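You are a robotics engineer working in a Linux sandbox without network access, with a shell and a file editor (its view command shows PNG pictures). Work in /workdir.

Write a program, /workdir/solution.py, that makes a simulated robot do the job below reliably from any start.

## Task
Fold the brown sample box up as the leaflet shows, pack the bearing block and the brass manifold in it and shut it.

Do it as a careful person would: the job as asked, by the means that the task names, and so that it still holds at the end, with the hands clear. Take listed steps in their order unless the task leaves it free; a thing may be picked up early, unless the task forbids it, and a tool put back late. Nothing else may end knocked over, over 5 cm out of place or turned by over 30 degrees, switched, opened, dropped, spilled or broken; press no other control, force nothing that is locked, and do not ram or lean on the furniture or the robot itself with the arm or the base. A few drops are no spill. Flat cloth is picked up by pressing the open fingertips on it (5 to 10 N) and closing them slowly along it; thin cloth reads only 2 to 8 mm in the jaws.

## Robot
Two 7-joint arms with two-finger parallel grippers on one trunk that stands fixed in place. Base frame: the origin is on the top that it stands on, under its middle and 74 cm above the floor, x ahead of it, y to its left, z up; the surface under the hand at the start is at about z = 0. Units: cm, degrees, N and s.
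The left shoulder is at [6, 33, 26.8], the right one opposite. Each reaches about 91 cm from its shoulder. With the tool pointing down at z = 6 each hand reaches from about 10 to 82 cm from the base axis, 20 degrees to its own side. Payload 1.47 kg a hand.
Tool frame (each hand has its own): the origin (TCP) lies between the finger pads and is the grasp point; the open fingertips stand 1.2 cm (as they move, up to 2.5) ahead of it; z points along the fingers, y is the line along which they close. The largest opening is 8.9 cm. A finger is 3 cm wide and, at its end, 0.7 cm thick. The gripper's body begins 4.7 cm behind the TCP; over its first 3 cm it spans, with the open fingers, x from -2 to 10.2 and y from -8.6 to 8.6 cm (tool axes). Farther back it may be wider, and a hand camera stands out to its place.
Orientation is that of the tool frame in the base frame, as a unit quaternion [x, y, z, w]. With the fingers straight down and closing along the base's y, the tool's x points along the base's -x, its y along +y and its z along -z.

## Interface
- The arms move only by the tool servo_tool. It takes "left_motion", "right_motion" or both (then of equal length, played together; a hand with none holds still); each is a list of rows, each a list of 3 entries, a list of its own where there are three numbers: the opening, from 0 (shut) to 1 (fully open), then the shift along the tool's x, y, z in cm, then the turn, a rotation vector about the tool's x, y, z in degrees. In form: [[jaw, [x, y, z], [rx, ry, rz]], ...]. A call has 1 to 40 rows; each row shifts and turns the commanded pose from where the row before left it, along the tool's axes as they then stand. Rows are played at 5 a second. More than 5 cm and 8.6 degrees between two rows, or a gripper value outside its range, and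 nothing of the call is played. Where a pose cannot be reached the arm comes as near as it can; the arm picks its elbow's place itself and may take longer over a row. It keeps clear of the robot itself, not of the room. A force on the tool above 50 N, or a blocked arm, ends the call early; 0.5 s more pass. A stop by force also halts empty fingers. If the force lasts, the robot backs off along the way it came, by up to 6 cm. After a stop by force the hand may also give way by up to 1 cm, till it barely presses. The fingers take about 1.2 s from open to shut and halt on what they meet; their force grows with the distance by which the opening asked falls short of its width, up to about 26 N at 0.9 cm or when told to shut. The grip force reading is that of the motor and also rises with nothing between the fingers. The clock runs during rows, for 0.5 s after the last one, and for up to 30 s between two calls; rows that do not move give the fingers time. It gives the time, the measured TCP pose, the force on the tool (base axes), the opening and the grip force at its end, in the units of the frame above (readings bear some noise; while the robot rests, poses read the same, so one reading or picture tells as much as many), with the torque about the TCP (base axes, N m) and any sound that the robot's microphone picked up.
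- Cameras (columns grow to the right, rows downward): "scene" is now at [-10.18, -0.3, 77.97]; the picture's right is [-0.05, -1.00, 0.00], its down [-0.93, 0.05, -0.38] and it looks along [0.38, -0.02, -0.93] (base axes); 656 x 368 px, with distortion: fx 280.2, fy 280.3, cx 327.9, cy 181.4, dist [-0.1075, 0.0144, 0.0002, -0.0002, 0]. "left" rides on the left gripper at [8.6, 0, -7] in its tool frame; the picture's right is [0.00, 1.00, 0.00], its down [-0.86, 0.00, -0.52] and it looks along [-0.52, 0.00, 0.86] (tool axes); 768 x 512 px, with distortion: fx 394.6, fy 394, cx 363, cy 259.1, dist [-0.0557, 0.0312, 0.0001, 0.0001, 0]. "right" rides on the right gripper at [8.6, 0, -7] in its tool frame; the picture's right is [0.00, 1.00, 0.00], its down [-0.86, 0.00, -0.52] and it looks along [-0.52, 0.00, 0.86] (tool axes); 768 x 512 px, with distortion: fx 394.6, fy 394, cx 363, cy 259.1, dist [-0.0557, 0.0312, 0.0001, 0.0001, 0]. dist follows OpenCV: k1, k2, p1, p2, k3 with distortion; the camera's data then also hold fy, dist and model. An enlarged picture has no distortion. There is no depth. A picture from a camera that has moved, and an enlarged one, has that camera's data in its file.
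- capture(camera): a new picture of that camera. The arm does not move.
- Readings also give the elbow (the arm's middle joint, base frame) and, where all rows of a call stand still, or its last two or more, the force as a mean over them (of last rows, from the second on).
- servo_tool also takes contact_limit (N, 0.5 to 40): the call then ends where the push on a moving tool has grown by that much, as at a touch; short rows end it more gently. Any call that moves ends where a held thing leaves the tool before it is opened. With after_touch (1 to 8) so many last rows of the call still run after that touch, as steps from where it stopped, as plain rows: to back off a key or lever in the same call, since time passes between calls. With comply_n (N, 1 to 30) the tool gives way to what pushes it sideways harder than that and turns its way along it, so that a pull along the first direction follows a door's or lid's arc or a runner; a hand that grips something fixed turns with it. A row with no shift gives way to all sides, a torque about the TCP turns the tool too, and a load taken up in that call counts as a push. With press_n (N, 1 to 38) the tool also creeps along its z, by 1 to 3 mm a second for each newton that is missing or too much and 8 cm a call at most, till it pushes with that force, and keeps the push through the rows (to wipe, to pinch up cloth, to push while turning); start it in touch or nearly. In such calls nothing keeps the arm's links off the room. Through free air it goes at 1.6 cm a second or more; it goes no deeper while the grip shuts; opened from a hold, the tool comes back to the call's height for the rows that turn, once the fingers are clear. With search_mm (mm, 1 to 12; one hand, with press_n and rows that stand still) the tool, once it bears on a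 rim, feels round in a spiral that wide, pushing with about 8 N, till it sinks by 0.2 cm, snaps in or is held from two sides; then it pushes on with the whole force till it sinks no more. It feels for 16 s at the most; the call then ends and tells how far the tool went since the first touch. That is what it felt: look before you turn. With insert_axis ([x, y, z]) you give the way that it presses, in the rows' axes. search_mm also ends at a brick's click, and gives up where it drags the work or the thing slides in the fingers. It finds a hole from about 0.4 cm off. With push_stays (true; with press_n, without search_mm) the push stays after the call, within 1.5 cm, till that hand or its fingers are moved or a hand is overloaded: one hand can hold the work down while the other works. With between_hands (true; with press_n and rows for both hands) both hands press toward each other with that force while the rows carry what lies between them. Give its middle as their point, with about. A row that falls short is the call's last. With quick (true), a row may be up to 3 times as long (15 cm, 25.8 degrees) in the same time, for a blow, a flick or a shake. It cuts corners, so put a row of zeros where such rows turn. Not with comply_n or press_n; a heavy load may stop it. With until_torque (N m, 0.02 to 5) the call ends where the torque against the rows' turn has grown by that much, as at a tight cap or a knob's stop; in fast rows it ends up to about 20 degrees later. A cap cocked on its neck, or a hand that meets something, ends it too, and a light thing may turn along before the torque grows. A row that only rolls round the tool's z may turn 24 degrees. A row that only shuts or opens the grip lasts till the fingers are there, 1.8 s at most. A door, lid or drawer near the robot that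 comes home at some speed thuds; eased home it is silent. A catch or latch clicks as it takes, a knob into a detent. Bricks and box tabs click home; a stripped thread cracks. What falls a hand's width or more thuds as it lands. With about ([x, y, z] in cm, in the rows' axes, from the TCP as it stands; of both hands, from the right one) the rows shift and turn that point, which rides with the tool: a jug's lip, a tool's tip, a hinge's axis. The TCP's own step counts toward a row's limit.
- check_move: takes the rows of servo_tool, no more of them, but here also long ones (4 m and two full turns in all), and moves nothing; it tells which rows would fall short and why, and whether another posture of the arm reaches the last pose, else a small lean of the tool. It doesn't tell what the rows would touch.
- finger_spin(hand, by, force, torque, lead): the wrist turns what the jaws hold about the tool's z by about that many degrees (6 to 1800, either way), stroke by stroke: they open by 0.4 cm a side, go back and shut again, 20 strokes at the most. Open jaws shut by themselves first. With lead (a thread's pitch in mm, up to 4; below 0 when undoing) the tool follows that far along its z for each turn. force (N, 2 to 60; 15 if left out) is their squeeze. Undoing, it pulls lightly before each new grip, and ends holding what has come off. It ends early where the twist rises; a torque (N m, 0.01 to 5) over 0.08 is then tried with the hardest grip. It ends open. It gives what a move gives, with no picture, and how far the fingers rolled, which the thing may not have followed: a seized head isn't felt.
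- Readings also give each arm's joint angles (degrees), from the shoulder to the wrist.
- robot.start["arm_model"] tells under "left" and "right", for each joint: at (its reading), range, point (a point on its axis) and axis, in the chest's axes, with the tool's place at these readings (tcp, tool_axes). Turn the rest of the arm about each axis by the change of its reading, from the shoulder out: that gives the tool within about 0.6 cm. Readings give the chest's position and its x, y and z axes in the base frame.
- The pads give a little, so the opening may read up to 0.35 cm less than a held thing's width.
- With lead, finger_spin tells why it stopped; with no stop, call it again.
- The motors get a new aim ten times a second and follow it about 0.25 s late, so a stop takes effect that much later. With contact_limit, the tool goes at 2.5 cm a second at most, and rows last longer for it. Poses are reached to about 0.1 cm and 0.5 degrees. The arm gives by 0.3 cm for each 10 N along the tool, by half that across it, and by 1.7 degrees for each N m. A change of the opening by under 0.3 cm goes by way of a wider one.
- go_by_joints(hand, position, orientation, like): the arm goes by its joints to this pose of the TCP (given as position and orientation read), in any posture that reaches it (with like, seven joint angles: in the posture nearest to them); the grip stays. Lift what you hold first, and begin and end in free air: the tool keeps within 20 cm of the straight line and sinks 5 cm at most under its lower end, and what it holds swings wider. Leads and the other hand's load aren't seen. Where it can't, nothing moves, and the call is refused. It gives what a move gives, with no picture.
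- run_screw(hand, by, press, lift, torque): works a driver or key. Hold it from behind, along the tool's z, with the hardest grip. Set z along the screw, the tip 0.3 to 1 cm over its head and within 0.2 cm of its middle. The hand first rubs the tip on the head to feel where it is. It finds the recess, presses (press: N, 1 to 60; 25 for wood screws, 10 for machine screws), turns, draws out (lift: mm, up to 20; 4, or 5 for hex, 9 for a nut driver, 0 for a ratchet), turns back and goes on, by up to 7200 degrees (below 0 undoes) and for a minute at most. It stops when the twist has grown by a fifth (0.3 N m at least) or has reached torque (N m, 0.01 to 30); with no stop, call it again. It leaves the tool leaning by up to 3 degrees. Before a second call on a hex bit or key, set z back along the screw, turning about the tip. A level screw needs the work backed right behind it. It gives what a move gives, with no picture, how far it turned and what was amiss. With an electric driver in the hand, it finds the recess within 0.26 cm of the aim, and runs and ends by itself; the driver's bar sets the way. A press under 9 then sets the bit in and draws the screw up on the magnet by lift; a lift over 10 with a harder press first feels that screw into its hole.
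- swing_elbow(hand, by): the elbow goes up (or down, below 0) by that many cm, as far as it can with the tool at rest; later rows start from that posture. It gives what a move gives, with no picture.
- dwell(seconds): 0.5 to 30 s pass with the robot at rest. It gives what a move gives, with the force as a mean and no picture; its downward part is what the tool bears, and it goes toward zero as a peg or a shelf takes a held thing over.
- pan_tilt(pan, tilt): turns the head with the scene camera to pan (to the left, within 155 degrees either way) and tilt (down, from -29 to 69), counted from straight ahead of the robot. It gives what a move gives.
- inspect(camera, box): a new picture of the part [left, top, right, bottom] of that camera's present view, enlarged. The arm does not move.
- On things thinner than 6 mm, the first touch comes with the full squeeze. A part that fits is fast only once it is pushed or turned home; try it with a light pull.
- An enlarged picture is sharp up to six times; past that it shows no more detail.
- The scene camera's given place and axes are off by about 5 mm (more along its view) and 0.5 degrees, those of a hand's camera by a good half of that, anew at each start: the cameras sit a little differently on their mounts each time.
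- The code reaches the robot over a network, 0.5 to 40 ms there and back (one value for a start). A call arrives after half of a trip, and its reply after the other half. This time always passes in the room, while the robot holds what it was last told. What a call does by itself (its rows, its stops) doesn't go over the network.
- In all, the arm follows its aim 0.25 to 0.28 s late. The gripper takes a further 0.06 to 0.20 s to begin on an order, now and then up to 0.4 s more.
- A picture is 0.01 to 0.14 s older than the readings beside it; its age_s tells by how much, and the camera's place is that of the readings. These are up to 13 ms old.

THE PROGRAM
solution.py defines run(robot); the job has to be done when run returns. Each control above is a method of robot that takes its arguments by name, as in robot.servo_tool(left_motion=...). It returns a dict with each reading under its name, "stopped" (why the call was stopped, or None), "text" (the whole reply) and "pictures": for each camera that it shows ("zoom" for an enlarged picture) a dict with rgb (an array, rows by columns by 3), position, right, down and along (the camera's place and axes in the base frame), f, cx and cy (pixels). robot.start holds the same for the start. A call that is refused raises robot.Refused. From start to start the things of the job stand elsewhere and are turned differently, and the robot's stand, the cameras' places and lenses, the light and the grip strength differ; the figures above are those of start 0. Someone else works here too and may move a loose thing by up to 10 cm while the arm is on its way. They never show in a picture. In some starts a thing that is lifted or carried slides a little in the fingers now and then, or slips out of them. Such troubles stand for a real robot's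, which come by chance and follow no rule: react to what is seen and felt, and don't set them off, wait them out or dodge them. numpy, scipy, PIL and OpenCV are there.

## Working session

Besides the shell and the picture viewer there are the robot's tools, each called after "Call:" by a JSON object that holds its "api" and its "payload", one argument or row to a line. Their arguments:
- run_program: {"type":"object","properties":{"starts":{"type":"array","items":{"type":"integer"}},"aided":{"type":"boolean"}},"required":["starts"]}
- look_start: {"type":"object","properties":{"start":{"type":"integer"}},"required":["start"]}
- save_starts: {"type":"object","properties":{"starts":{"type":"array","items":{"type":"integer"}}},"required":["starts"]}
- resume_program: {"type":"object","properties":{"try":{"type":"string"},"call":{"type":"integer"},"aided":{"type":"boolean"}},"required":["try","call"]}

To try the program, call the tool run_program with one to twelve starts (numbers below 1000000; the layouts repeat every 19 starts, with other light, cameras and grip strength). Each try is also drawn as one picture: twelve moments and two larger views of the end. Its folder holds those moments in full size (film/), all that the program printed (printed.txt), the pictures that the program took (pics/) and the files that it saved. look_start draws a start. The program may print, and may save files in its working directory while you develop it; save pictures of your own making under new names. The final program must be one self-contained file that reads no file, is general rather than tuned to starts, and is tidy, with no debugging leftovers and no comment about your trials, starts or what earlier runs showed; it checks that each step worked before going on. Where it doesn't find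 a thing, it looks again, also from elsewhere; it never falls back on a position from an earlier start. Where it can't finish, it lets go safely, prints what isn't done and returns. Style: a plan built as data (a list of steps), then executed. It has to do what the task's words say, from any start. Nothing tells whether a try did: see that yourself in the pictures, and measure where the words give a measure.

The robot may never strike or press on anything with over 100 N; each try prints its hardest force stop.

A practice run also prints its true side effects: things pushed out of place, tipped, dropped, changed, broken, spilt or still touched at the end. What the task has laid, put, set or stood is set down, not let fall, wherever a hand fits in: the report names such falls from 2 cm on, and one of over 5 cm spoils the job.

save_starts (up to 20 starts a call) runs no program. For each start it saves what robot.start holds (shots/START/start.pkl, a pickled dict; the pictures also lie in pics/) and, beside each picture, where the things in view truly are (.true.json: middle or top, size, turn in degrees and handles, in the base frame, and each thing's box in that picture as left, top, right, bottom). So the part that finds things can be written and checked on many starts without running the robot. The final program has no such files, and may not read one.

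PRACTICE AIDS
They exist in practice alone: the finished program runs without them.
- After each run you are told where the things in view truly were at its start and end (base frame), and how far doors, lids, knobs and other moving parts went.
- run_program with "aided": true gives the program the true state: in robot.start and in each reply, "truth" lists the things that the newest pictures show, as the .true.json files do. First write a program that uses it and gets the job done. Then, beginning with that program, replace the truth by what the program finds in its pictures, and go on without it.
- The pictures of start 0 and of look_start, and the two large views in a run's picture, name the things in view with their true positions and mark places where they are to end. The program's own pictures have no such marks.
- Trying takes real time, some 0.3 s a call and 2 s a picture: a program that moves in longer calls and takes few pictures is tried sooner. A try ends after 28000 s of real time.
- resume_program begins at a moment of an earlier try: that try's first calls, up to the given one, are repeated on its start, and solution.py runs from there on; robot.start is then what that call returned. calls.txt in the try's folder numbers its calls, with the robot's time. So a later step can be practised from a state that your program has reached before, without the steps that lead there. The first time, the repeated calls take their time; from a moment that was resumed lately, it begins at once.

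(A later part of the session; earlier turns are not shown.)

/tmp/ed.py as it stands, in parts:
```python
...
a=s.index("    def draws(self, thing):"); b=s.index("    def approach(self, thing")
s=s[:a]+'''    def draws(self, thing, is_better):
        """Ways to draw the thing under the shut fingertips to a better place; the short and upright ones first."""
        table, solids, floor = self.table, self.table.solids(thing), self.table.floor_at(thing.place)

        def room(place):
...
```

```bash
cd /workdir; cat src/g_job.py; cat src/z_dev.py; cat dev/build.py; ls runs | tail -30
```

```text
# ---------------------------------------------------------------- the job

WORK_AREA = at_height(rectangle(6, 44, -27.5, 36), 0)
BEHIND = at_height(rectangle(-30, 0, -90, 90), 0)
TRIES = 5
TRIES = 3  #D


class Job(Folder):
    """The folding, with what comes before and after it."""

    def __init__(self, robot):
        rig = Rig(robot)
        table = Table(rig)
        super().__init__(rig, table, Mover(rig, table))
        self.set_aside = []

    def look_round(self):
        rig, table = self.rig, self.table
        rig.play({hand: [raised(hand.aim, 40)._replace(opening=0)] for hand in rig.hands})
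        rig.call('pan_tilt', pan=0, tilt=62)
        table.survey(table.things, at_least=2)
        table.rail.place = table.rail.place.moved(0, table.rail.place.local(table.leaflet.place.origin)[1])

    def place_for_leaflet(self):
        """A place against the rail that leaves the most room for folding."""
        table = self.table

        def merit(place):
            unseen = table.unseen(table.leaflet.swept(place))
            return min(43.5, table.room_before(place)) - 0.1 * place.distance(table.leaflet.home) - 0.005 * unseen

        return max([table.leaflet.place] + [table.rail.place.moved(-10.4, shift) for shift in range(-16, 17, 2)], key=merit)

    def park(self, needed, reserved=(), also=()):
        """Carries the loose things out of the zones that are needed now, to places outside the reserved ones too.

        With also, the leaflet's parts at its next place, a part goes too if it could not be grasped beside those.
        """
        table = self.table
        for thing in table.loose:
            grasps = self.mover.grasps(thing, self.rig.hands, table.solids(thing, table.leaflet, self.box, also=also))
            hemmed_in = also and thing is not table.stapler and not any(grasp[0] > 0.6 for grasp in grasps)
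            if hemmed_in or footprint(needed, thing.rim()[:, 0], 1).any():
                others = [np.vstack(other.corners()) for other in table.things + table.stand if other is not thing]
                spots = table.spots(thing, [*needed, *reserved, *others], 2.5, (0, -45, 45))
                self.note_moved(thing)
                self.mover.carry(thing, spots, also=also)

    def note_moved(self, thing):
        if thing not in (self.table.block, self.table.manifold, *self.set_aside):
            self.set_aside.append(thing)

    def areas_for_box(self):
        return [WORK_AREA, self.box.swept(Place(*FRONT[:2], 0))]

    def move_leaflet_away(self):
        leaflet, target = self.table.leaflet, self.place_for_leaflet()
        log('   leaflet to', np.array(target), self.table.room_before(target))  #D
        if leaflet.place.distance(target) > 0.7:
            self.park([leaflet.swept(target)], self.areas_for_box(), leaflet.corners(target))
            self.note_moved(leaflet)
            self.mover.slide_leaflet(target)
        if self.table.room_before(leaflet.place) < 38:
            raise Trouble('the leaflet leaves too little room')

    def clear_work_area(self):
        leaflet = self.table.leaflet
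        self.park(self.areas_for_box(), [leaflet.swept(leaflet.home)])

    def lay_out_blank(self):
        """Drags the blank to where it is folded, and learns on it how the hands' cameras sit."""
        table, views = self.table, []
        self.mover.drag_box(table.place_of(NEAR_SIDE))
        for camera, y in ((-90, 24), (0, 16), (90, 20)):
            poses = {hand: self.box.place.tool((0, 4 + hand.side * y, 22), down(camera * hand.side), opening=0) for hand in self.rig.hands}
            if views:
                self.rig.play({hand: [pose] for hand, pose in poses.items()})
            else:
                for hand, pose in poses.items():
                    hand.travel(pose, 22)
            views += table.views('left', 'right')
        if not table.follow(self.box, views) or fit(self.box, views, cameras=[table.cameras['left'], table.cameras['right']]) < 0.85:
            raise Trouble('the blank does not look as it should')
        told(self.box); log('   mounts', table.cameras['left'].mount, table.cameras['right'].mount)  #D

    def pack(self, part, x):
        """Lays a part on the box's bottom, lengthwise; the way leads round the lid where that allows a lower one."""
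        table, thing = self.table, getattr(self.table, part)
        if thing.fallen:
            self.set_upright()
        other, place = table.manifold if thing is table.block else table.block, self.box.place
        routes = [()] + [place.world([(side, 27, 0), (side, -2, 0)])[:, :2] for side in (-13, 13)]
        targets = [place.moved(side * x, y, yaw) for y in (0, 2.5, -2) for side in (1, -1) for yaw in (90, -90)]
        targets += [place.moved(0, y, yaw) for y in (-4, 4.5) for yaw in (0, 180)]
        free = [target for target in targets if not footprint(other.corners(), thing.rim(target)[:, 0], 1).any()]
        if thing.fallen or self.room_in_box(thing) < 0:
            try:
                self.mover.carry(thing, free, CARD, routes)
            except NoWay:
                if self.room_in_box(thing) < 0:
                    raise
        if self.room_in_box(thing) < 0:
            raise Trouble(f'the {thing.name} does not lie well inside the box')
        thing.lost = False

    def room_in_box(self, thing, place=None):
        """How much room the thing leaves for the lid's wings and flap and the back wall; below 0 if it is in their way."""
        x, y, _ = self.box.place.local(thing.corners(place)[0]).T
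        return min(7.8 - np.abs(x).max(), 6.9 + y.min(), 8.2 - y.max())

    def push_box_aside(self):
        """Takes the box out of the way of the things that are to go back."""
        table, box = self.table, self.box
        table.block.place = table.manifold.place = None
        with_fingers = at_height(rectangle(-8.5, 8.5, -4.5, 4.5), 0)
        needed = [thing.swept(thing.home) if thing is table.leaflet else thing.home.world(with_fingers) for thing in self.set_aside]
        others = [np.vstack(other.corners()) for other in (table.leaflet, table.rail, table.stapler, *table.stand)]
        for _ in range(5):
            if not footprint(needed, box.rim()[:, 0], 0.7).any():
                return
            self.mover.push_box(table.spots(box, [*needed, *others, BEHIND], 1.5))
        raise Trouble('the box is still in the way')

    def put_back(self):
        while self.set_aside:
            thing = self.set_aside[-1]
            if not thing.place.near(thing.home, 2, 8):
                if thing is self.table.leaflet:
                    self.mover.slide_leaflet(thing.home)
                else:
                    self.mover.carry(thing, [thing.home])
            self.set_aside.pop()

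    def stand_clear(self):
        for hand in self.rig.hands:
            self.table.look_out(hand)

    def let_go(self):
        """Sets down what a hand carries and draws both hands back, the holding one last."""
        for hand in sorted(self.rig.hands, key=lambda hand: bool(self.hold) and self.hold.side == hand.side):
            if self.hold and self.hold.side == hand.side:
                self.release()
            hand.let_go()

    def recover(self):
        self.let_go()
        lost = [thing for thing in self.table.things if thing.lost]
        if lost:
            self.table.survey(lost)


Step = namedtuple('Step', 'name action arguments', defaults=[()])
PLAN = [
    Step('look over the table', Job.look_round),
    Step('move the leaflet away', Job.move_leaflet_away),
    Step('clear the work area', Job.clear_work_area),
    Step('lay the blank out', Job.lay_out_blank),
    Step('fold up the near side wall', Job.fold, ['near wall']),
    Step('fold up the far side wall', Job.fold, ['far wall']),
    Step('fold in the far back ear', Job.fold_ear, ['far', 'back']),
    Step('fold in the far front ear', Job.fold_ear, ['far', 'front']),
    Step('straighten the far side wall', Job.straighten, ['far', LEFT_HOLD]),
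    Step('fold in the near front ear', Job.fold_ear, ['near', 'front']),
    Step('fold in the near back ear', Job.fold_ear, ['near', 'back']),
    Step('straighten the near side wall', Job.straighten, ['near', RIGHT_HOLD]),
    Step('fold up the front wall', Job.raise_front),
    Step('roll the inner wall over the ears', Job.curl_inner_wall),
    Step('click the tabs home', Job.lock_inner_wall),
    Step('fold the back wall', Job.fold_back),
    Step('fold the far wing', Job.fold, ['far wing']),
    Step('fold the near wing', Job.fold, ['near wing']),
    Step('fold the flap', Job.fold, ['flap']),
    Step('set the box on its bottom', Job.set_upright),
    Step('pack the bearing block', Job.pack, ['block', -3.1]),
    Step('pack the manifold', Job.pack, ['manifold', 3.5]),
    Step('shut the box', Job.shut),
    Step('push the box aside', Job.push_box_aside),
    Step('put back what was moved', Job.put_back),
    Step('take the hands away', Job.stand_clear)]


def attempt(job, step):
    """Tries a step a few times. Returns whether it worked."""
    for again in range(TRIES):
        try:
            if again:
                job.recover()
            step.action(job, *step.arguments)
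            return True
        except Trouble as trouble:
            print(f'Trying to {step.name}: {trouble}.')
            log('TROUBLE', trouble); [show(hand, '', job.box.place) for hand in job.rig.hands]  #D
    return False


def run(robot):
    job = Job(robot)
    for number, step in enumerate(PLAN):
        if skipped(job, number, step): continue  #D
        if not attempt(job, step):
            attempt(job, Step('let go', Job.let_go))
            print('Not done: ' + '; '.join(left.name for left in PLAN[number:]) + '.')
            return
    print('The box is folded, packed and shut.')


# ---- development only
import pickle, base64, traceback, zlib, io, time as _time
np.set_printoptions(precision=2, suppress=True, linewidth=200)
_LOG = open('log.txt', 'w')
DEV = dict(calls=0, time=0.0, k=0, old={}, truth={}, stop=99, resume=None, t0=_time.time())
NAMES = {'box right side': 'far wall', 'box left side': 'near wall', 'box right back ear': 'far back ear', 'box left back ear': 'near back ear', 'box right front ear': 'far front ear', 'box left front ear': 'near front ear', 'box front wall': 'front', 'box wall top': 'strip', 'box inner wall': 'inner', 'box back wall': 'back', 'box lid': 'lid', 'box lid flap': 'flap', 'box right lid wing': 'far wing', 'box left lid wing': 'near wing'}
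def _ab(n): return {'far wing': 'fg', 'near wing': 'ng', 'flap': 'fl', 'bottom': 'bo'}.get(n) or ''.join(w[0] for w in n.split())
_print = print
def log(*a): _print('%5.0f' % DEV['time'], *a, file=_LOG, flush=True)
def note(r):
    DEV['time'] = r.get('time', DEV['time'])
    extra = [l for l in r['text'].split('\n') if l and 'as far as the arm can: row 1\n' not in l + '\n' and not l.startswith(('time', 'left_', 'right_', 'chest', 'head', 'left joints', 'right joints', 'stops so far'))]
    if extra: log('   >>', ' | '.join(extra)[:240])
class Counting:
    def __init__(s, robot): s.r = robot; s.start = DEV['resume']['start'] if DEV['resume'] else robot.start; s.Refused = robot.Refused
    def __getattr__(s, name):
        def f(**kw):
            DEV['calls'] += 1
            return getattr(s.r, name)(**kw)
        return f
def keep(reply, camera):
    DEV['k'] += 1
    pic = reply['pictures'][camera]; T = {t['name'].replace('brown sample ', ''): t for t in reply.get('truth') or []}
    cv2.imwrite('p%02d.png' % DEV['k'], pic['rgb'][:, :, ::-1])
    pickle.dump(dict({k: v for k, v in pic.items() if k != 'rgb'}, truth=T, camera=camera), open('p%02d.pkl' % DEV['k'], 'wb'))
    DEV['truth'].update(T); old = DEV['old']
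    ch = {NAMES[k]: t['now'] for k, t in T.items() if k in NAMES and abs(t['now'] - old.get(NAMES[k], 0)) > 1.5}
    old.update(ch)
    if ch: log('  [%d%s]' % (DEV['k'], camera[0]), ' '.join('%s=%.0f' % (_ab(k), v) for k, v in ch.items()))
def told(thing, share=None):
    T = DEV['truth']; t = T.get({'manifold': 'brass manifold'}.get(thing.name, thing.name)); e = ''; p = thing.place
    if t:
        true = Place(*t['centre'][:2], t['yaw'] + (90 if thing.name == 'leaflet' else 0))
        if thing.name == 'box' and t['centre'][2] > 1 and 'box lid' in T: true = Place(*T['box lid']['centre'][:2], t['yaw']).moved(0, -21.15)
        e = 'err %.2f %.2f %.1f' % (p.x - true.x, p.y - true.y, wrap(p.yaw - true.yaw, thing.shape.period))
    old = DEV.setdefault('seen', {}); ch = {n: a for n, a in thing.angles.items() if thing.name == 'box' and abs(a - old.get(n, 0)) > 1.5}; old.update(ch)
    line = '%s (%.1f %.1f %.1f) %s %s' % (thing.name, *p, e, ' '.join('%s=%.0f' % (_ab(n), a) for n, a in ch.items()))
    log('  <%d>' % DEV['k'], line, '' if share is None else 'sh %.2f' % share)
def show(hand, tag='', frame=None):
    f = frame or BASE; p, R, _ = hand.pose
    log('  ', tag, hand.name[0], 'tip', f.local(p + R @ TIP), 'err', (p - hand.aim.p) @ f.axes, 'F', (hand.force @ f.axes).round().astype(int), 'w', hand.width, hand.reading('joint angles').round().astype(int))
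def _slim(r): return {k: v for k, v in r.items() if k not in ('pictures', 'truth')}
def skipped(job, number, step):
    table, rig, S = job.table, job.rig, DEV['resume']
    if S:
        if number < S['number']: return True
        for t, (place, home, angles) in zip(table.things, S['things']): t.place, t.home, t.angles = place and Place(*place), home and Place(*home), angles
        for n, (tint, mount) in S['cameras'].items(): table.cameras[n].tint, table.cameras[n].mount = tint, mount
        for h, a in zip(rig.hands, S['aims']): h.aim = Pose(*a); h.astray = False
        table.bare = S['bare']; job.hold = S['hold'] and Hold(*S['hold']); job.locked = number > 14; job.set_aside = [table.things[i] for i in S['aside']]
        rig.readings = S['readings']; rig.heard = S['heard']; DEV.update(S['dev'], resume=None)
    if number >= DEV['stop']: return True
    log('== %d %s  call %d  real %.0f' % (number, step.name, DEV['calls'], _time.time() - DEV['t0']))
    pickle.dump(dict(number=number, start=_slim(rig.robot.start), readings=_slim(rig.readings), heard=rig.heard, bare=table.bare, hold=job.hold and tuple(job.hold),
                     things=[(t.place and tuple(t.place), t.home and tuple(t.home), t.angles) for t in table.things], aims=[tuple(h.aim) for h in rig.hands],
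                     cameras={n: (c.tint, c.mount) for n, c in table.cameras.items()}, aside=[table.things.index(t) for t in job.set_aside],
                     dev={k: DEV[k] for k in ('calls', 'time', 'k', 'old')}), open('state%02d.pkl' % number, 'wb'))
_run = run
def run(robot):
    try: _run(Counting(robot))
    except Exception: log(traceback.format_exc()); raise
    log('END call %d real %.0f' % (DEV['calls'], _time.time() - DEV['t0']))
if 'dry' not in __import__('os').getcwd(): print = lambda *a: log('PRINT', str(a[0])[:100]) if not str(a[0]).startswith('Trying') else None
"""build.py final | build.py [stop=N] [resume=RUN:STEP] [extra=file] [out=file]"""
import sys,glob,pickle,base64,zlib,re
opt=dict((a.split('=')+[''])[:2] for a in sys.argv[1:])
src=''.join(open(f).read() for f in sorted(glob.glob('/workdir/src/[a-g]_*.py')))
if 'final' in opt:
    src=''.join(l for l in src.splitlines(True) if not l.rstrip().endswith('#D'))
else:
    src+=open('/workdir/src/z_dev.py').read()
    if 'stop' in opt: src+="DEV['stop']=%s\n"%opt['stop']
    if 'resume' in opt:
        r,n=opt['resume'].split(':'); f,=glob.glob('/workdir/runs/%s/state%02d.pkl'%(r,int(n))); raw=open(f,'rb').read()
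        src+="DEV['resume']=pickle.loads(zlib.decompress(base64.b64decode(%r)))\n"%base64.b64encode(zlib.compress(raw))
        print('resume',f.split('/')[-2],'call',pickle.loads(raw)['dev']['calls'])
    if 'extra' in opt: src+=open(opt['extra']).read()
compile(src,'solution.py','exec')
open(opt.get('out','/workdir/solution.py'),'w').write(src); print(len(src.splitlines()),'lines')
087_start52
087_start54
087_start55
087_start61
087_start64
088_start52
089_start40
089_start41
089_start44
089_start46
089_start47
089_start49
089_start50
089_start52
089_start54
089_start55
089_start61
089_start64
090_start57
090_start58
090_start59
090_start60
090_start62
090_start67
090_start68
090_start70
090_start72
090_start75
090_start82
090_start83
```

```bash
cd /workdir; cat dev/lg.sh; sh dev/lg.sh 090_start83 22 26 220 | grep -v 'bear \|elbow' | head -80; ls runs/090_start83 | head -20; ls runs/090_start83/film
```

```text
# lg.sh RUN FROMSTEP [TOSTEP] [width]
awk -v a="$2" -v b="${3:-99}" '/== [0-9]+ /{for(i=1;i<=NF;i++) if($i=="==") n=$(i+1)} n+0>=a && n+0<=b' /workdir/runs/$1/log.txt | sed -E 's/; the commanded pose.*//; s/ \(the readings are.*//; s/array//g; s/ +/ /g; s/\[ /[/g; s/ \]/]/g; s/the force on the tool/F/' | cut -c1-${4:-150}
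 1008 == 22 shut the box call 552 real 1721
 1010 by joints left [-54. -28. 6. 125. 29. 64. -57.] [43. -40. 1. 128. 1. 92. 136.]
 1018 by joints right [52. -35. -10. 124. -6. 90. -50.] [-7. -49. -2. 132. -2. 97. 78.]
 1023 <119> box (26.4 -15.6 2.6) err -0.07 -0.22 0.6 l=-2 sh 1.00
 1023 <119> box (26.4 -15.6 2.6) err -0.07 -0.22 0.6 sh 1.00
 1041 swung l tip [1.03 2.51 8.57] err [0.02 0.04 0.02] F [-1 0 0] w 0.0 [175 -17 -115 139 -18 15 76]
 1041 swung r tip [0.97 -10.79 3.81] err [-0.03 0.19 -0.06] F [0 1 0] w 0.0 [45 -40 -81 171 -5 39 -23]
 1048 [120r] fl=56 l=64 b=90 fbe=90 nbe=90
 1048 true bearing block -3.4 -0.0 1.2 -88
 1048 true brass manifold 3.5 -0.1 1.2 -87
 1052 tucked l tip [1.01 4.1 5.64] err [0. 0.09 -0.02] F [1 2 1] w 8.87 [175 -26 -128 141 -71 -3 115]
 1052 tucked r tip [0.98 -6.55 6.54] err [-0.02 0.02 0.07] F [-1 -2 1] w 0.0 [37 -42 -36 177 -6 38 10]
 1052 [122r] fl=114 l=71 b=85
 1054 lowered l tip [1.02 4. 5.15] err [0.02 0.06 0.27] F [0 4 7] w 8.79 [168 -32 -113 138 -58 18 103]
 1054 lowered r tip [0.91 -6.93 6.43] err [-0.08 0.07 -0.09] F [0 -4 -3] w 0.0 [36 -43 -42 177 -5 38 3]
 1056 >> stopped in row 5 (left hand): the held thing left the tool
 1057 [124r] l=80 fl=93
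 1063 pressed l tip [1.03 4.04 4.82] err [0.03 0.09 -0.05] F [0 0 0] w 8.53 [169 -32 -114 138 -58 18 104]
 1063 pressed r tip [0.98 -4.92 5.92] err [-0.02 -0.03 -0.] F [0 0 1] w 0.0 [39 -39 -33 177 -1 33 10]
 1078 [126l] b=88 fl=87 l=92
 1078 <127> box (26.4 -15.7 2.5) err -0.01 -0.02 -0.5 b=90 fl=88 l=120 sh 1.00
 1078 <127> box (26.4 -15.7 2.5) err -0.01 -0.02 -0.5 sh 1.00
 1078 == 23 push the box aside call 596 real 1854
 1078 push right [25.51 4.33 2.51] [-0.04 0.98 -0.21] [0.01 -0.21 -0.98]
 1081 by joints left [50. -47. -6. 139. 13. 69. 135.] [-53. -28. 5. 125. 28. 64. -57.]
 1100 true bearing block -3.2 0.6 1.2 -88
 1100 true brass manifold 3.6 0.5 1.2 -87
 1100 <129> box (25.8 4.9 2.5) err 0.16 0.02 -0.5 b=88 l=92 sh 1.00
 1100 push left [18. 4. 2.52] [-1. -0.04 0.] [0. 0. -1.]
 1104 by joints right [93. -20. -27. 110. -14. 99. -25.] [-53. -28. 5. 125. 28. 64. -57.]
 1121 <131> box (17.9 4.4 2.7) err -7.75 -0.47 -0.3 sh 1.00
 1121 == 24 put back what was moved call 614 real 1904
 1125 by joints left [17. -25. 27. 115. 11. 88. -136.] [-38. -31. -0. 122. -0. 89. -5.]
 1130 <132> stapler (30.9 52.5 33.0) err 0.07 0.11 0.0 sh 1.00
 1130 carry stapler 0 left [20.55 -14.66 32.98] z [0. 0. -1.] 15,47,6 14,40,6 15,33,6 15,24,6 12,16,11 8,10,11 6,3,11 5,-4,11 3,-12,11 2,-19,6
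 1143 >> stopped in row 32 (left hand): F passed its limit at 54 N
 1143 TROUBLE stopped in row 32 (left hand): F passed its limit at 54 N
 1143 l tip [2.85 -16.95 8.05] err [0. 0. 0.] F [1 5 4] w 2.28 [16 24 59 121 -27 52 122]
 1143 r tip [20.68 -63.47 37.44] err [0. 0. 0.] F [0 0 0] w 0.0 [-54 -28 6 125 29 64 -57]
 1144 >> stopped in row 2 (left hand): F changed by as much as was asked
 1151 by joints left [4. 8. 73. 90. -8. 89. 108.] [-29. -62. -4. 134. 13. 81. -30.]
 1159 way 0 scene 1.00 1.71 [20.9 -6.62 18.93]
 1159 way 0 right 0.93 1.47 [20.59 -6.36 9.21]
 1159 way 0 left 0.98 1.47 [20.81 -6.58 23.57]
 1159 way 0 right 0.93 1.16 [20.6 -6.36 9.15]
 1159 <135> stapler (20.9 -6.6 18.9) err -9.90 -59.02 -14.1 
 1159 TROUBLE found no way to carry the stapler
 1159 l tip [14.4 36.98 43.47] err [0.02 0.05 0.01] F [1 0 0] w 0.01 [-27 -62 -4 133 12 81 -29]
 1159 r tip [10.43 -47.09 43.37] err [-0.08 -0.12 -0.09] F [1 0 0] w 0.0 [-53 -62 4 132 27 88 -46]
 1159 way 0 scene 1.00 1.81 [20.9 -6.61 18.92]
 1159 way 0 left 0.98 1.47 [20.81 -6.58 23.58]
 1159 way 0 right 0.93 1.43 [20.6 -6.37 9.13]
 1159 way 0 right 0.93 1.16 [20.61 -6.37 9.08]
 1159 <138> stapler (20.9 -6.6 18.9) err -9.90 -59.01 -14.1 
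 1159 TROUBLE found no way to carry the stapler
 1159 l tip [14.4 36.98 43.47] err [0.02 0.05 0.01] F [1 0 0] w 0.01 [-27 -62 -4 133 12 81 -29]
 1159 r tip [10.43 -47.09 43.37] err [-0.08 -0.12 -0.09] F [1 0 0] w 0.0 [-53 -62 4 132 27 88 -46]
 1159 way 0 scene 1.00 1.81 [20.9 -6.61 18.92]
 1159 way 0 left 0.98 1.47 [20.81 -6.59 23.64]
 1159 way 0 right 0.93 1.43 [20.61 -6.37 9.15]
 1159 way 0 right 0.93 1.17 [20.61 -6.37 9.1]
 1159 <141> stapler (20.9 -6.6 18.9) err -9.90 -59.01 -14.1 
 1159 TROUBLE found no way to carry the stapler
 1159 l tip [14.4 36.98 43.47] err [0.02 0.05 0.01] F [1 0 0] w 0.01 [-27 -62 -4 133 12 81 -29]
 1159 r tip [10.43 -47.09 43.37] err [-0.08 -0.12 -0.09] F [1 0 0] w 0.0 [-53 -62 4 132 27 88 -46]
 1159 way 0 scene 1.00 1.80 [20.9 -6.61 18.92]
 1159 way 0 left 0.98 1.47 [20.81 -6.58 23.59]
 1159 way 0 right 0.93 1.43 [20.6 -6.36 9.13]
 1159 way 0 right 0.93 1.17 [20.6 -6.36 9.08]
 1159 <144> stapler (20.9 -6.6 18.9) err -9.90 -59.01 -14.1 
 1159 TROUBLE found no way to carry the stapler
 1159 l tip [14.4 36.98 43.47] err [0.02 0.05 0.01] F [1 0 0] w 0.01 [-27 -62 -4 133 12 81 -29]
 1159 r tip [10.43 -47.09 43.37] err [-0.08 -0.12 -0.09] F [1 0 0] w 0.0 [-53 -62 4 132 27 88 -46]
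 1159 PRINT Not done: put back what was moved; take the hands away.
 1159 END call 649 real 1977
calls.txt
film
film.png
log.txt
p01.pkl
p01.png
p02.pkl
p02.png
p03.pkl
p03.png
p04.pkl
p04.png
p05.pkl
p05.png
p06.pkl
p06.png
p07.pkl
p07.png
p08.pkl
p08.png
00_0s.png
01_45s.png
02_125s.png
03_166s.png
04_245s.png
05_362s.png
06_565s.png
07_662s.png
08_784s.png
09_951s.png
10_1160s.png
11_1161s.png
```

```bash
cd /workdir; sh dev/lg.sh 090_start68 15 16 220 | grep -v 'bear \|elbow' | head -60; cat dev/st.py
```

```text
 718 == 15 fold the back wall call 420 real 1192
 727 <101> box (27.3 -2.3 -0.6) err 0.07 0.08 0.4 bo=-2 fbe=90 ffe=90 nfe=90 nbe=90 f=90 s=90 i=90 sh 1.00
 727 <101> box (27.3 -2.3 -0.6) err 0.07 0.08 0.4 sh 1.00
 727 drag [('left', (0, 27, 0), ([0., 0., -1.])), ('right', (0, 12.3, 0), ([0., 0., -1.]))] [24.85 -16. 0.]
 734 <104> box (27.2 -2.3 -1.0) err 0.00 0.05 0.0 sh 0.93
 737 pressed l tip [27.61 24.7 0.25] err [-0.05 0.04 0.3] F [-5 1 11] w 0.0 [32 -19 -16 176 -14 23 29]
 737 pressed r tip [27.51 10.03 0.27] err [0.09 0.08 0.32] F [-1 -2 8] w 0.0 [39 24 24 126 -17 34 77]
 747 dragged l tip [24.32 8.33 0.26] err [0.03 0.02 0.31] F [1 5 11] w 0.0 [51 -4 2 162 0 22 54]
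 747 dragged r tip [24.55 -6.06 0.27] err [0.19 0.32 0.32] F [1 2 9] w 0.0 [28 -1 28 159 1 21 54]
 749 <107> box (25.4 -15.4 0.6) err -0.07 -0.06 -0.4 sh 0.96
 749 drag [('left', (0, 27, 0), ([0., 0., -1.])), ('right', (0, 12.3, 0), ([0., 0., -1.]))] [24.85 -16. -0.]
 751 <110> box (25.5 -15.4 0.7) err -0.02 -0.05 -0.3 sh 0.93
 754 pressed l tip [25.17 11.68 0.25] err [-0. 0.02 0.3] F [-3 2 9] w 0.0 [50 -7 -2 166 -1 21 49]
 754 pressed r tip [25.36 -3.08 0.25] err [0.02 -0.03 0.3] F [-3 -3 10] w 0.0 [27 4 29 152 -6 24 61]
 756 dragged l tip [24.77 10.64 0.25] err [0.08 -0.01 0.3] F [1 3 7] w 0.0 [50 -6 -1 165 -1 21 50]
 756 dragged r tip [24.84 -3.74 0.26] err [0.24 0.3 0.31] F [2 2 7] w 0.0 [27 3 30 154 -4 23 60]
 758 <113> box (24.9 -15.9 0.1) err -0.07 0.02 0.1 sh 0.93
 764 <115> box (25.0 -15.8 0.5) err 0.02 0.12 0.5 sh 1.00
 764 <115> box (25.0 -15.8 0.5) err 0.02 0.12 0.5 sh 1.00
 766 by joints left [29. -41. 10. 128. 6. 93. 127.] [-53. -28. 5. 125. 28. 64. -57.]
 779 tray r tip [8.7 1.48 1.62] err [0.06 0.05 -0.09] F [0 0 0] w 0.25 [97 -45 -106 166 -24 10 -76]
 785 tray r tip [8.73 9.66 7.25] err [0.09 -0.1 0.39] F [-1 -4 11] w 0.32 [97 43 -44 103 -2 87 -40]
 788 tray r tip [8.73 4.04 5.93] err [0.07 0.01 0.23] F [2 2 4] w 0.28 [98 -14 -61 151 -22 39 -36]
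 794 by joints left [-54. -28. 6. 125. 29. 64. -57.] [44. -40. 1. 128. 0. 92. 135.]
 803 [116l] b=16
 803 <117> box (25.1 -12.1 0.1) err 0.01 -0.42 0.1 bo=0 sh 0.34
 803 <117> box (25.1 -12.1 0.1) err 0.01 -0.42 0.1 sh 0.72
 803 TROUBLE the back wall has not kept its crease
 803 l tip [-0.29 26.36 25.05] err [0.04 0.02 0.05] F [0 0 0] w 0.0 [40 -43 3 145 2 78 133]
 803 r tip [0.19 -25.83 24.87] err [0.12 -0.19 -0.13] F [0 0 0] w 0.0 [17 -64 -19 152 -17 90 97]
 806 <119> box (25.1 -12.1 -0.2) err 0.02 -0.37 -0.2 sh 0.64
 806 <119> box (25.1 -12.1 -0.2) err 0.02 -0.36 -0.2 sh 0.64
 806 drag [('left', (0, 27, 0), ([0., 0., -1.])), ('right', (0, 12.3, 0), ([0., 0., -1.]))] [24.85 -16. -0.]
 814 LOST box 0.44
 814 TROUBLE lost sight of the box
 814 l tip [0.01 26.99 16.02] err [0.02 -0.02 0.02] F [1 0 -1] w 0.0 [63 -42 -18 158 -14 64 55]
 814 r tip [-0.06 12.17 16.06] err [-0.05 -0.13 0.06] F [-1 0 -1] w 0.0 [60 -14 0 139 0 55 60]
 818 by joints right [61. -18. -1. 112. -0. 86. 60.] [-29. -62. -4. 134. 13. 81. -30.]
 822 by joints left [66. -42. -14. 128. -9. 94. 55.] [-29. -62. -4. 134. 13. 81. -30.]
 825 <125> box (25.2 -11.9 -0.5) err 0.13 -0.19 -0.5 
 827 by joints left [-27. -62. -4. 134. 12. 81. -29.] [37. -44. 0. 130. 0. 94. 126.]
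 835 LOST box 0.63
 835 LOST box 0.63
 835 TROUBLE lost sight of the box
 835 l tip [-0.09 29.96 25.02] err [-0.1 -0.03 0.02] F [-1 -1 0] w 0.0 [33 -48 3 148 2 80 124]
 835 r tip [-0. -21.9 24.96] err [-0.01 0.1 -0.04] F [0 0 0] w 0.0 [-54 -73 27 151 26 99 50]
 837 by joints left [33. -44. 3. 130. 2. 94. 124.] [-29. -62. -4. 134. 13. 81. -30.]
 845 <130> box (25.2 -11.9 -0.4) err 0.10 -0.23 -0.4 
 846 by joints left [-27. -62. -4. 134. 12. 81. -29.] [37. -44. 0. 130. 0. 94. 127.]
 854 LOST box 0.63
 854 LOST box 0.63
 854 TROUBLE lost sight of the box
 854 l tip [0.08 30.11 25.] err [0.07 0.11 0.] F [0 0 0] w 0.0 [34 -48 3 148 2 80 124]
 854 r tip [-0.01 -22.01 24.94] err [-0.01 -0.01 -0.06] F [0 0 0] w 0.0 [-53 -72 27 151 26 98 50]
 856 by joints left [34. -45. 2. 130. 2. 94. 125.] [-29. -62. -4. 134. 13. 81. -30.]
 882 by joints left [-28. -29. -14. 126. 15. 60. -47.] [51. -58. 7. 130. -19. 89. 53.]
 887 by joints right [-12. -33. -26. 127. 6. 58. -39.] [51. -58. 7. 130. -19. 89. 53.]
 890 <141> box (25.2 -11.9 -0.5) err 0.09 -0.23 -0.5 
 898 <143> box (25.1 -12.1 -0.1) err 0.01 -0.41 -0.1 sh 0.63
 898 <143> box (25.1 -12.1 -0.1) err 0.01 -0.42 -0.1 sh 0.63
"""Loads a state of a run into a Job without a robot."""
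import os,sys
os.makedirs('/tmp/dry',exist_ok=True); os.chdir('/tmp/dry')
exec(open('/tmp/sol.py').read())
print=_print
def load(run,n):
    S=pickle.load(open('/workdir/runs/%s/state%02d.pkl'%(run,n),'rb'))
    class R:
        start=S['start']
    job=Job(R); DEV['resume']=S; DEV['stop']=0; skipped(job,n,None); return job
def view(job,run,k):
    f='/workdir/runs/%s/p%02d'%(run,k); d=pickle.load(open(f+'.pkl','rb')); d['rgb']=cv2.imread(f+'.png')[...,::-1]
    return View(job.table.cameras[d['camera']],d)
```

```bash
cd /workdir; tail -45 runs/090_start83/calls.txt | cut -c1-200 | head -32; python - <<'E'
import cv2,numpy as np
r='/workdir/runs/090_start83/'
ims=[cv2.resize(cv2.imread(r+'p%d.png'%k),(656,437)) for k in (130,131,133,135)]
cv2.imwrite('/workdir/v/a.png',np.vstack([np.hstack(ims[:2]),np.hstack(ims[2:])]))
E
```

```text
605 1102.2 s servo_tool
606 1103.2 s swing_elbow
607 1103.9 s servo_tool
608 1107.6 s go_by_joints
609 1109.5 s servo_tool
610 1116.2 s servo_tool
611 1119.5 s servo_tool
612 1121.2 s servo_tool
613 1121.3 s capture
614 1121.3 s capture
615 1123.1 s servo_tool
616 1124.1 s swing_elbow
617 1124.8 s servo_tool
618 1128.1 s go_by_joints
619 1129.6 s servo_tool
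620 1129.6 s capture
621 1131.1 s servo_tool
622 1134.0 s servo_tool
623 1135.5 s servo_tool
624 1142.6 s servo_tool
625 1143.5 s servo_tool
626 1145.0 s servo_tool
627 1146.5 s servo_tool
628 1147.7 s servo_tool
629 1148.4 s go_by_joints
630 1149.2 s servo_tool
631 1150.0 s swing_elbow
632 1150.7 s servo_tool
633 1154.1 s go_by_joints
634 1155.6 s servo_tool
635 1156.3 s servo_tool
636 1157.0 s go_by_joints
```

View /workdir/v/a.png

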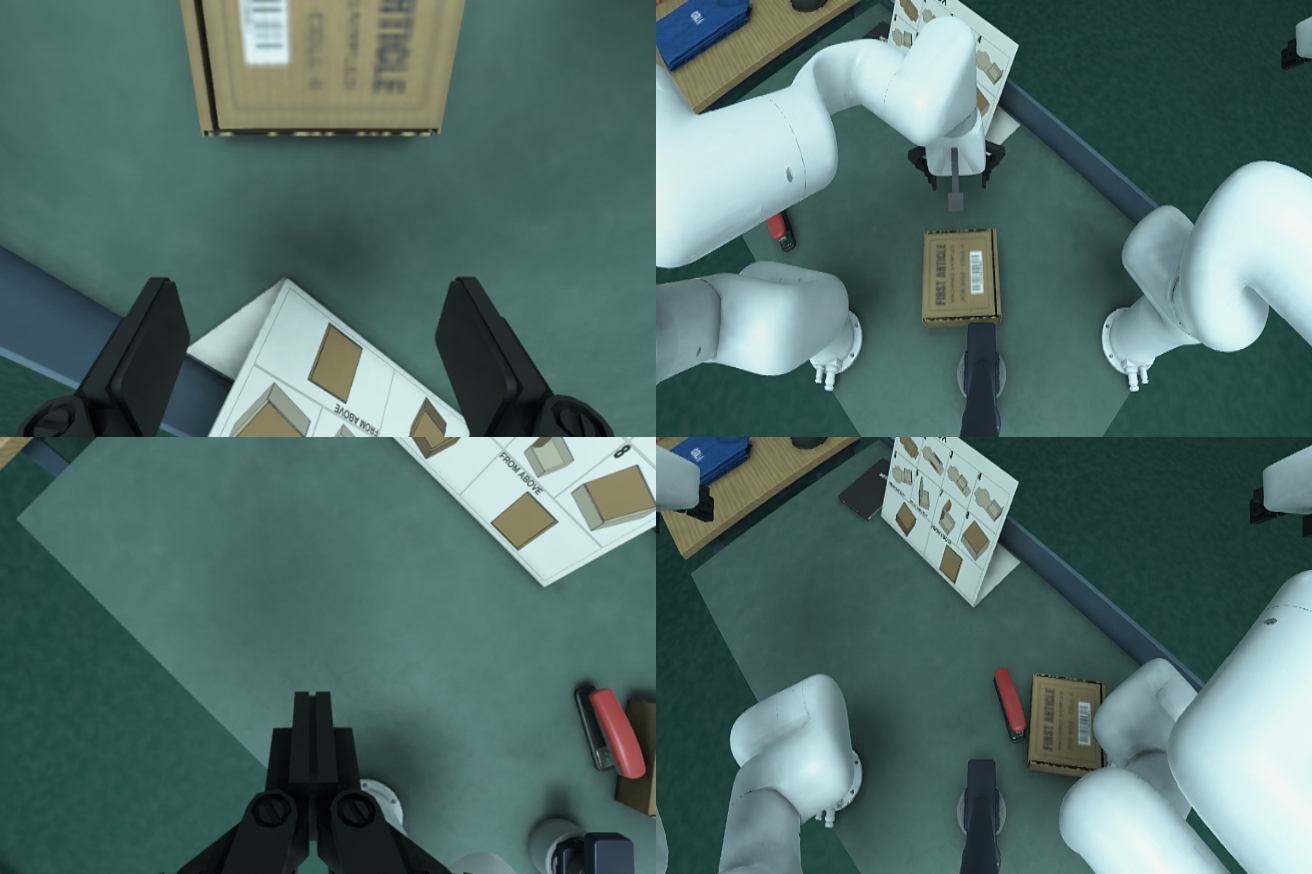

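```bash
cd /workdir; sh dev/lg.sh 090_start58 18 18 200 | grep -v 'bear \|elbow' | head -36; sh dev/lg.sh 090_start57 18 18 200 | grep -v 'bear \|elbow' | head; sh dev/lg.sh 087_start41 18 18 200 | grep -v 'bear \|elbow' | head -20
```

```text
 822 == 18 fold the flap call 476 real 1292
 827 touch 0.04 l tip [2.31 0.01 0.4] err [0.22 -0.05 0.23] F [7 2 12] w 4.15 [62 -17 -24 175 -7 18 46]
 829 touch -0.18 l tip [2.27 -0.04 0.21] err [0.16 -0.08 0.25] F [12 1 18] w 4.28 [62 -16 -24 175 -6 18 46]
 834 lifted l tip [0.54 0.07 3.25] err [-0.05 0.01 0.06] F [0 0 0] w 3.99 [63 -24 -24 173 -9 27 50]
 836 touch -0.18 l tip [2.37 -0.22 0.19] err [0.25 -0.27 0.23] F [13 1 18] w 4.26 [63 -16 -26 175 -9 18 47]
 841 lifted l tip [0.57 -0.01 3.22] err [0. -0.07 0.03] F [0 0 0] w 3.99 [63 -23 -23 172 -8 27 49]
 844 touch -0.18 l tip [2.18 -0.05 0.37] err [0.07 -0.1 0.41] F [12 2 17] w 4.24 [62 -16 -25 174 -8 19 47]
 848 lifted l tip [0.4 -0.05 3.14] err [-0.03 -0.11 -0.05] F [0 0 0] w 4.08 [64 -23 -25 172 -9 26 50]
 851 touch -0.18 l tip [2.36 0.07 0.23] err [0.25 0.01 0.27] F [12 5 19] w 4.35 [63 -16 -26 175 -9 18 48]
 855 lifted l tip [0.36 -0.01 3.01] err [-0.11 -0.06 -0.18] F [0 0 0] w 4.04 [64 -22 -24 173 -8 25 49]
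 858 touch -0.18 l tip [2.32 -0.07 0.25] err [0.21 -0.13 0.29] F [12 1 18] w 4.32 [64 -16 -28 175 -10 18 48]
 862 lifted l tip [0.4 0.01 3.17] err [-0.08 -0.06 -0.02] F [0 0 0] w 4.04 [65 -23 -26 172 -9 26 50]
 863 TROUBLE the edge did not come up
 863 l tip [-0.05 31.95 3.34] err [0.02 -0.35 -0.03] F [0 0 0] w 4.04 [59 -29 -26 176 -13 29 47]
 863 r tip [-0.02 18.99 0.25] err [0.56 0.59 1.4] F [1 0 28] w 0.0 [56 8 12 153 47 6 20]
 876 <118> box (24.2 -16.1 0.7) err -0.07 -0.07 -0.3 fl=-2 sh 1.00
 876 <118> box (24.2 -16.1 0.7) err -0.07 -0.07 -0.3 sh 1.00
 892 holds r tip [-0.06 19.01 0.27] err [0.45 0.62 1.35] F [-1 -1 28] w 0.0 [55 8 12 153 45 6 21]
 892 <119> box (24.2 -16.1 0.7) err -0.08 -0.02 -0.3 fl=1 sh 1.00
 892 <119> box (24.2 -16.1 0.7) err -0.08 -0.02 -0.3 sh 1.00
 898 touch 0.04 l tip [2.17 0.03 0.39] err [0.08 -0.01 0.22] F [9 2 14] w 4.22 [61 -17 -24 175 -6 18 46]
 900 touch -0.17 l tip [2.17 0. 0.35] err [0.06 -0.04 0.38] F [13 2 19] w 4.27 [61 -16 -23 175 -6 18 46]
 905 lifted l tip [0.46 -0.06 3.21] err [-0.17 -0.13 0.01] F [0 0 0] w 4.03 [63 -23 -23 172 -8 26 49]
 908 touch -0.17 l tip [2.17 0.05 0.35] err [0.06 0.01 0.38] F [12 3 18] w 4.28 [62 -16 -25 175 -8 18 47]
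 913 lifted l tip [0.42 -0.01 3.22] err [-0.1 -0.09 0.02] F [0 0 0] w 3.96 [63 -23 -23 172 -7 26 48]
 915 touch -0.17 l tip [2.13 0.03 0.38] err [0.03 -0.01 0.41] F [10 1 14] w 4.23 [62 -16 -24 175 -7 18 46]
 920 lifted l tip [0.02 -0.05 3.1] err [-0.3 -0.11 -0.1] F [0 0 0] w 4.04 [65 -22 -24 172 -8 26 50]
 923 touch -0.17 l tip [2.16 -0.14 0.37] err [0.06 -0.18 0.4] F [11 2 17] w 4.27 [63 -16 -26 174 -8 18 47]
 928 lifted l tip [0.18 -0.12 3.16] err [-0.24 -0.18 -0.04] F [0 0 0] w 4.05 [64 -22 -23 172 -8 26 49]
 931 touch -0.17 l tip [2.17 0.09 0.23] err [0.06 0.05 0.26] F [12 1 17] w 4.27 [64 -16 -27 175 -10 18 48]
 936 lifted l tip [0.29 0. 3.17] err [-0.15 -0.06 -0.03] F [0 0 0] w 4.04 [64 -23 -25 172 -9 26 50]
 936 TROUBLE the edge did not come up
 936 l tip [0.09 32.18 3.18] err [0.16 -0.12 -0.19] F [0 0 0] w 4.04 [58 -28 -26 176 -13 29 47]
 936 r tip [-0.07 18.94 0.27] err [0.46 0.61 1.35] F [-1 -1 28] w 0.0 [55 8 13 153 46 6 21]
 949 <121> box (24.2 -16.1 0.7) err -0.06 0.00 -0.3 fl=-2 sh 1.00
 949 <121> box (24.2 -16.1 0.7) err -0.06 0.00 -0.3 sh 1.00
 734 == 18 fold the flap call 407 real 1210
 739 touch 0.04 l tip [2.4 0.03 0.17] err [0.31 0.02 -0.] F [11 -2 4] w 4.2 [62 -14 -28 173 -7 16 43]
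 744 lifted l tip [0.88 0.04 3.52] err [0.29 0.03 0.11] F [12 -1 8] w 4.18 [60 -22 -23 171 -9 27 48]
 749 [91l] fl=19
 749 <91> box (26.5 -15.8 1.1) err -0.03 -0.02 0.1 fl=17 sh 1.00
 749 <91> box (26.5 -15.8 1.1) err -0.03 -0.02 0.1 sh 1.00
 760 bent 95.0 l tip [-2.27 0.04 3.44] err [0.19 0.04 -0.03] F [9 1 4] w 3.99 [65 -17 -22 168 -4 23 49]
 768 [92l] fl=52
 768 <92> box (26.6 -15.9 1.1) err -0.00 -0.13 0.1 fl=50 sh 1.00
 768 <92> box (26.6 -15.9 1.1) err -0.00 -0.13 0.1 sh 1.00
 859 == 18 fold the flap call 504 real 1659
 867 touch 0.04 l tip [2.37 0.32 0.4] err [0.28 -0.01 0.21] F [14 -4 7] w 4.26 [59 -14 -24 171 7 25 31]
 870 touch -0.18 l tip [2.35 0.43 0.32] err [0.24 0.12 0.35] F [15 0 15] w 4.33 [59 -14 -23 171 7 25 32]
 872 touch -0.25 l tip [2.34 0.42 0.31] err [0.22 0.1 0.41] F [15 0 16] w 4.36 [59 -14 -23 171 7 25 32]
 874 touch -0.25 l tip [2.37 0.31 0.31] err [0.26 -0. 0.41] F [15 2 20] w 4.31 [59 -14 -23 171 7 25 32]
 876 touch -0.25 l tip [2.34 0.26 0.31] err [0.22 -0.05 0.41] F [17 -1 18] w 4.35 [59 -14 -23 171 7 25 32]
 879 touch -0.25 l tip [2.35 0.35 0.31] err [0.23 0.03 0.41] F [18 -1 17] w 4.32 [58 -14 -22 171 7 25 32]
 879 TROUBLE the edge did not come up
 879 l tip [-0.35 31.25 0.31] err [-0.03 0.23 0.41] F [1 18 17] w 4.32 [58 -14 -22 171 7 25 32]
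 879 r tip [0.04 18.84 0.26] err [0.41 0.52 1.48] F [1 -2 30] w 0.0 [55 9 12 152 44 7 21]
 893 <124> box (24.8 -15.4 0.9) err -0.06 0.02 -0.1 sh 0.99
 893 <124> box (24.8 -15.4 0.9) err -0.06 0.02 -0.1 sh 1.00
 911 holds r tip [0.07 18.94 0.27] err [0.38 0.55 1.41] F [-1 -2 30] w 0.0 [57 9 9 151 44 7 22]
 911 <125> box (24.7 -15.4 0.6) err -0.14 0.06 -0.4 fl=4 sh 1.00
 911 <125> box (24.7 -15.4 0.6) err -0.14 0.06 -0.4 sh 1.00
 917 touch 0.04 l tip [2.27 0.25 0.3] err [0.15 -0.08 0.11] F [17 -4 10] w 4.4 [57 -13 -20 170 9 26 30]
 920 touch -0.09 l tip [2.32 0.26 0.31] err [0.21 -0.04 0.25] F [16 -1 15] w 4.26 [56 -14 -20 171 9 25 30]
 922 touch -0.23 l tip [2.31 0.27 0.3] err [0.18 -0.04 0.38] F [15 -2 17] w 4.32 [58 -14 -22 171 7 25 32]
 924 touch -0.25 l tip [2.29 0.32 0.29] err [0.17 0.01 0.39] F [16 1 20] w 4.37 [58 -14 -22 171 7 25 32]
 926 touch -0.25 l tip [2.31 0.26 0.29] err [0.18 -0.05 0.39] F [16 1 20] w 4.33 [58 -13 -22 170 7 25 32]
```

```bash
cd /workdir; for r in runs/08[6-9]_* runs/090_*; do echo -n "$(basename $r) "; awk '/== 18 /{f=1} /== 19 /{f=0} f' $r/log.txt | grep -m1 'touch' | sed -E 's/ +/ /g' | cut -c1-150; echo; done | grep touch
```

```text
086_start19  770 touch 0.04 l tip [2.4 0.08 0.2 ] err [0.32 0.08 0.03] F [ 7 -2 3] w 4.17 [ 61 -15 -28 174 -8 16 42]
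086_start22  814 touch 0.04 l tip [2.35 0.08 0.16] err [ 0.26 0.08 -0.01] F [ 9 -2 4] w 4.25 [ 60 -16 -24 175 -8 16 46]
086_start23  790 touch 0.04 l tip [2.39 0.03 0.15] err [ 0.3 0.03 -0.02] F [10 -1 7] w 4.22 [ 62 -16 -26 175 -10 17 46]
086_start32  720 touch 0.04 l tip [ 2.43 -0.11 0.18] err [ 0.34 -0.12 0.01] F [13 -3 8] w 4.23 [ 61 -13 -27 173 -6 16 40]
086_start34  827 touch 0.04 l tip [ 2.42 -0.01 0.17] err [ 0.32 -0.04 -0. ] F [12 -1 8] w 4.25 [ 61 -16 -25 175 -8 17 44]
086_start44  800 touch 0.04 l tip [ 2.43 -0.04 0.18] err [ 0.35 -0.04 0.01] F [11 -3 7] w 4.19 [ 61 -14 -26 174 -7 16 43]
086_start45  769 touch 0.04 l tip [ 2.33 -0.02 0.19] err [ 0.25 -0.02 0.02] F [ 7 -1 3] w 4.13 [ 60 -14 -24 174 -4 16 41]
086_start48  760 touch 0.04 l tip [ 2.41 -0.07 0.17] err [ 0.33 -0.07 -0. ] F [9 1 8] w 4.21 [ 61 -14 -28 173 -7 16 41]
087_start40  712 touch 0.04 l tip [ 2.46 -0.13 0.18] err [ 0.37 -0.13 0.01] F [12 -3 7] w 4.23 [ 60 -13 -26 173 -6 16 41]
087_start41  867 touch 0.04 l tip [2.37 0.32 0.4 ] err [ 0.28 -0.01 0.21] F [14 -4 7] w 4.26 [ 59 -14 -24 171 7 25 31]
087_start47  716 touch 0.04 l tip [ 2.41 -0.05 0.19] err [ 0.33 -0.05 0.02] F [7 0 6] w 4.11 [ 60 -13 -25 173 -5 16 41]
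087_start49  830 touch 0.04 l tip [2.36 0.06 0.16] err [ 0.26 0.06 -0.01] F [10 -2 5] w 4.22 [ 62 -17 -27 176 -12 17 48]
087_start50  725 touch 0.04 l tip [2.39 0.07 0.19] err [0.3 0.06 0.02] F [12 -2 4] w 4.26 [ 62 -14 -27 173 -7 16 42]
087_start54  840 touch 0.04 l tip [2.4 0.09 0.18] err [0.31 0.09 0.01] F [10 -2 5] w 4.29 [ 60 -17 -24 176 -11 16 49]
087_start55  763 touch 0.04 l tip [2.37 0.05 0.2 ] err [0.28 0.04 0.03] F [13 -2 6] w 4.24 [ 61 -14 -27 173 -7 16 42]
087_start61  797 touch 0.04 l tip [ 2.09 -0.1 0.44] err [ 0.02 -0.1 0.27] F [5 0 7] w 4.09 [ 61 -17 -24 175 -8 17 46]
087_start64  806 touch 0.04 l tip [ 2.38 -0.01 0.16] err [ 0.28 -0.02 -0.01] F [11 -2 4] w 4.22 [ 61 -13 -26 173 -6 16 41]
089_start40  687 touch 0.04 l tip [2.47 0.05 0.16] err [ 0.38 0.05 -0.01] F [11 -3 6] w 4.23 [ 60 -14 -26 173 -6 16 41]
089_start41  836 touch 0.04 l tip [ 2.42 -0.06 0.15] err [ 0.32 -0.07 -0.02] F [10 0 8] w 4.22 [ 62 -16 -26 175 -10 17 48]
089_start44  804 touch 0.04 l tip [ 2.43 -0.01 0.19] err [ 0.35 -0.01 0.02] F [11 -4 3] w 4.19 [ 61 -14 -27 173 -6 16 40]
089_start46  759 touch 0.04 l tip [ 2.32 -0.08 0.16] err [ 0.24 -0.08 -0.01] F [12 -2 9] w 4.31 [ 62 -14 -27 173 -7 16 42]
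089_start47  750 touch 0.04 l tip [ 2.37 -0.01 0.19] err [ 0.28 -0.01 0.02] F [12 -3 5] w 4.24 [ 60 -14 -24 174 -5 16 42]
089_start49  840 touch 0.04 l tip [ 2.33 -0.12 0.19] err [ 0.24 -0.12 0.02] F [11 -2 5] w 4.29 [ 60 -17 -24 176 -9 16 47]
089_start50  749 touch 0.04 l tip [ 2.12 -0.03 0.45] err [ 0.04 -0.03 0.28] F [4 0 7] w 4.07 [ 65 -14 -31 173 -10 17 44]
089_start52  746 touch 0.04 l tip [ 2.36 -0.06 0.18] err [ 0.27 -0.06 0.01] F [12 -3 7] w 4.23 [ 61 -14 -27 173 -7 16 41]
089_start54  834 touch 0.04 l tip [2.4 0.04 0.15] err [ 0.31 0.03 -0.02] F [11 -2 5] w 4.28 [ 63 -17 -28 176 -14 17 49]
089_start55  718 touch 0.04 l tip [2.38 0.15 0.2 ] err [0.3 0.15 0.03] F [ 9 -1 5] w 4.13 [ 60 -14 -26 174 -7 16 42]
089_start61  799 touch 0.04 l tip [2.41 0.41 0.34] err [0.31 0.11 0.15] F [13 -3 8] w 4.24 [ 63 -17 -26 174 2 24 38]
089_start64  862 touch 0.04 l tip [ 2.38 -0.01 0.17] err [ 0.29 -0.01 -0. ] F [11 -1 5] w 4.19 [ 61 -14 -27 173 -6 16 41]
090_start57  739 touch 0.04 l tip [2.4 0.03 0.17] err [ 0.31 0.02 -0. ] F [11 -2 4] w 4.2 [ 62 -14 -28 173 -7 16 43]
090_start58  827 touch 0.04 l tip [2.31 0.01 0.4 ] err [ 0.22 -0.05 0.23] F [ 7 2 12] w 4.15 [ 62 -17 -24 175 -7 18 46]
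090_start59  706 touch 0.04 l tip [2.39 0.06 0.18] err [0.3 0.05 0.01] F [8 0 4] w 4.12 [ 61 -14 -27 173 -7 16 42]
090_start60  817 touch 0.04 l tip [ 2.35 -0.15 0.19] err [ 0.26 -0.15 0.02] F [ 9 -3 7] w 4.18 [ 62 -17 -27 176 -12 16 47]
090_start62  742 touch 0.04 l tip [ 2.41 -0.03 0.2 ] err [ 0.32 -0.04 0.03] F [13 -3 5] w 4.24 [ 60 -14 -26 173 -6 16 41]
090_start67  841 touch 0.04 l tip [ 2.43 -0.01 0.19] err [ 0.34 -0.02 0.02] F [ 9 -2 3] w 4.24 [ 62 -14 -28 173 -7 16 42]
090_start70  717 touch 0.04 l tip [2.38 0.18 0.17] err [ 0.29 0.18 -0. ] F [12 0 7] w 4.22 [ 60 -14 -26 173 -6 16 42]
090_start72  799 touch 0.04 l tip [ 2.37 -0.07 0.16] err [ 0.28 -0.07 -0.01] F [10 0 8] w 4.17 [ 61 -15 -26 174 -8 17 44]
090_start75  748 touch 0.04 l tip [ 2.44 -0.06 0.17] err [ 0.34 -0.06 -0. ] F [11 -3 3] w 4.19 [ 60 -14 -26 173 -6 16 42]
090_start82  807 touch 0.04 l tip [ 2.39 -0.08 0.19] err [ 0.3 -0.09 0.02] F [10 -2 6] w 4.28 [ 61 -14 -27 173 -6 16 41]
090_start83  808 touch 0.04 l tip [ 2.39 -0. 0.17] err [ 0.3 -0.01 -0. ] F [12 -4 4] w 4.24 [ 61 -14 -26 174 -7 16 42]
```

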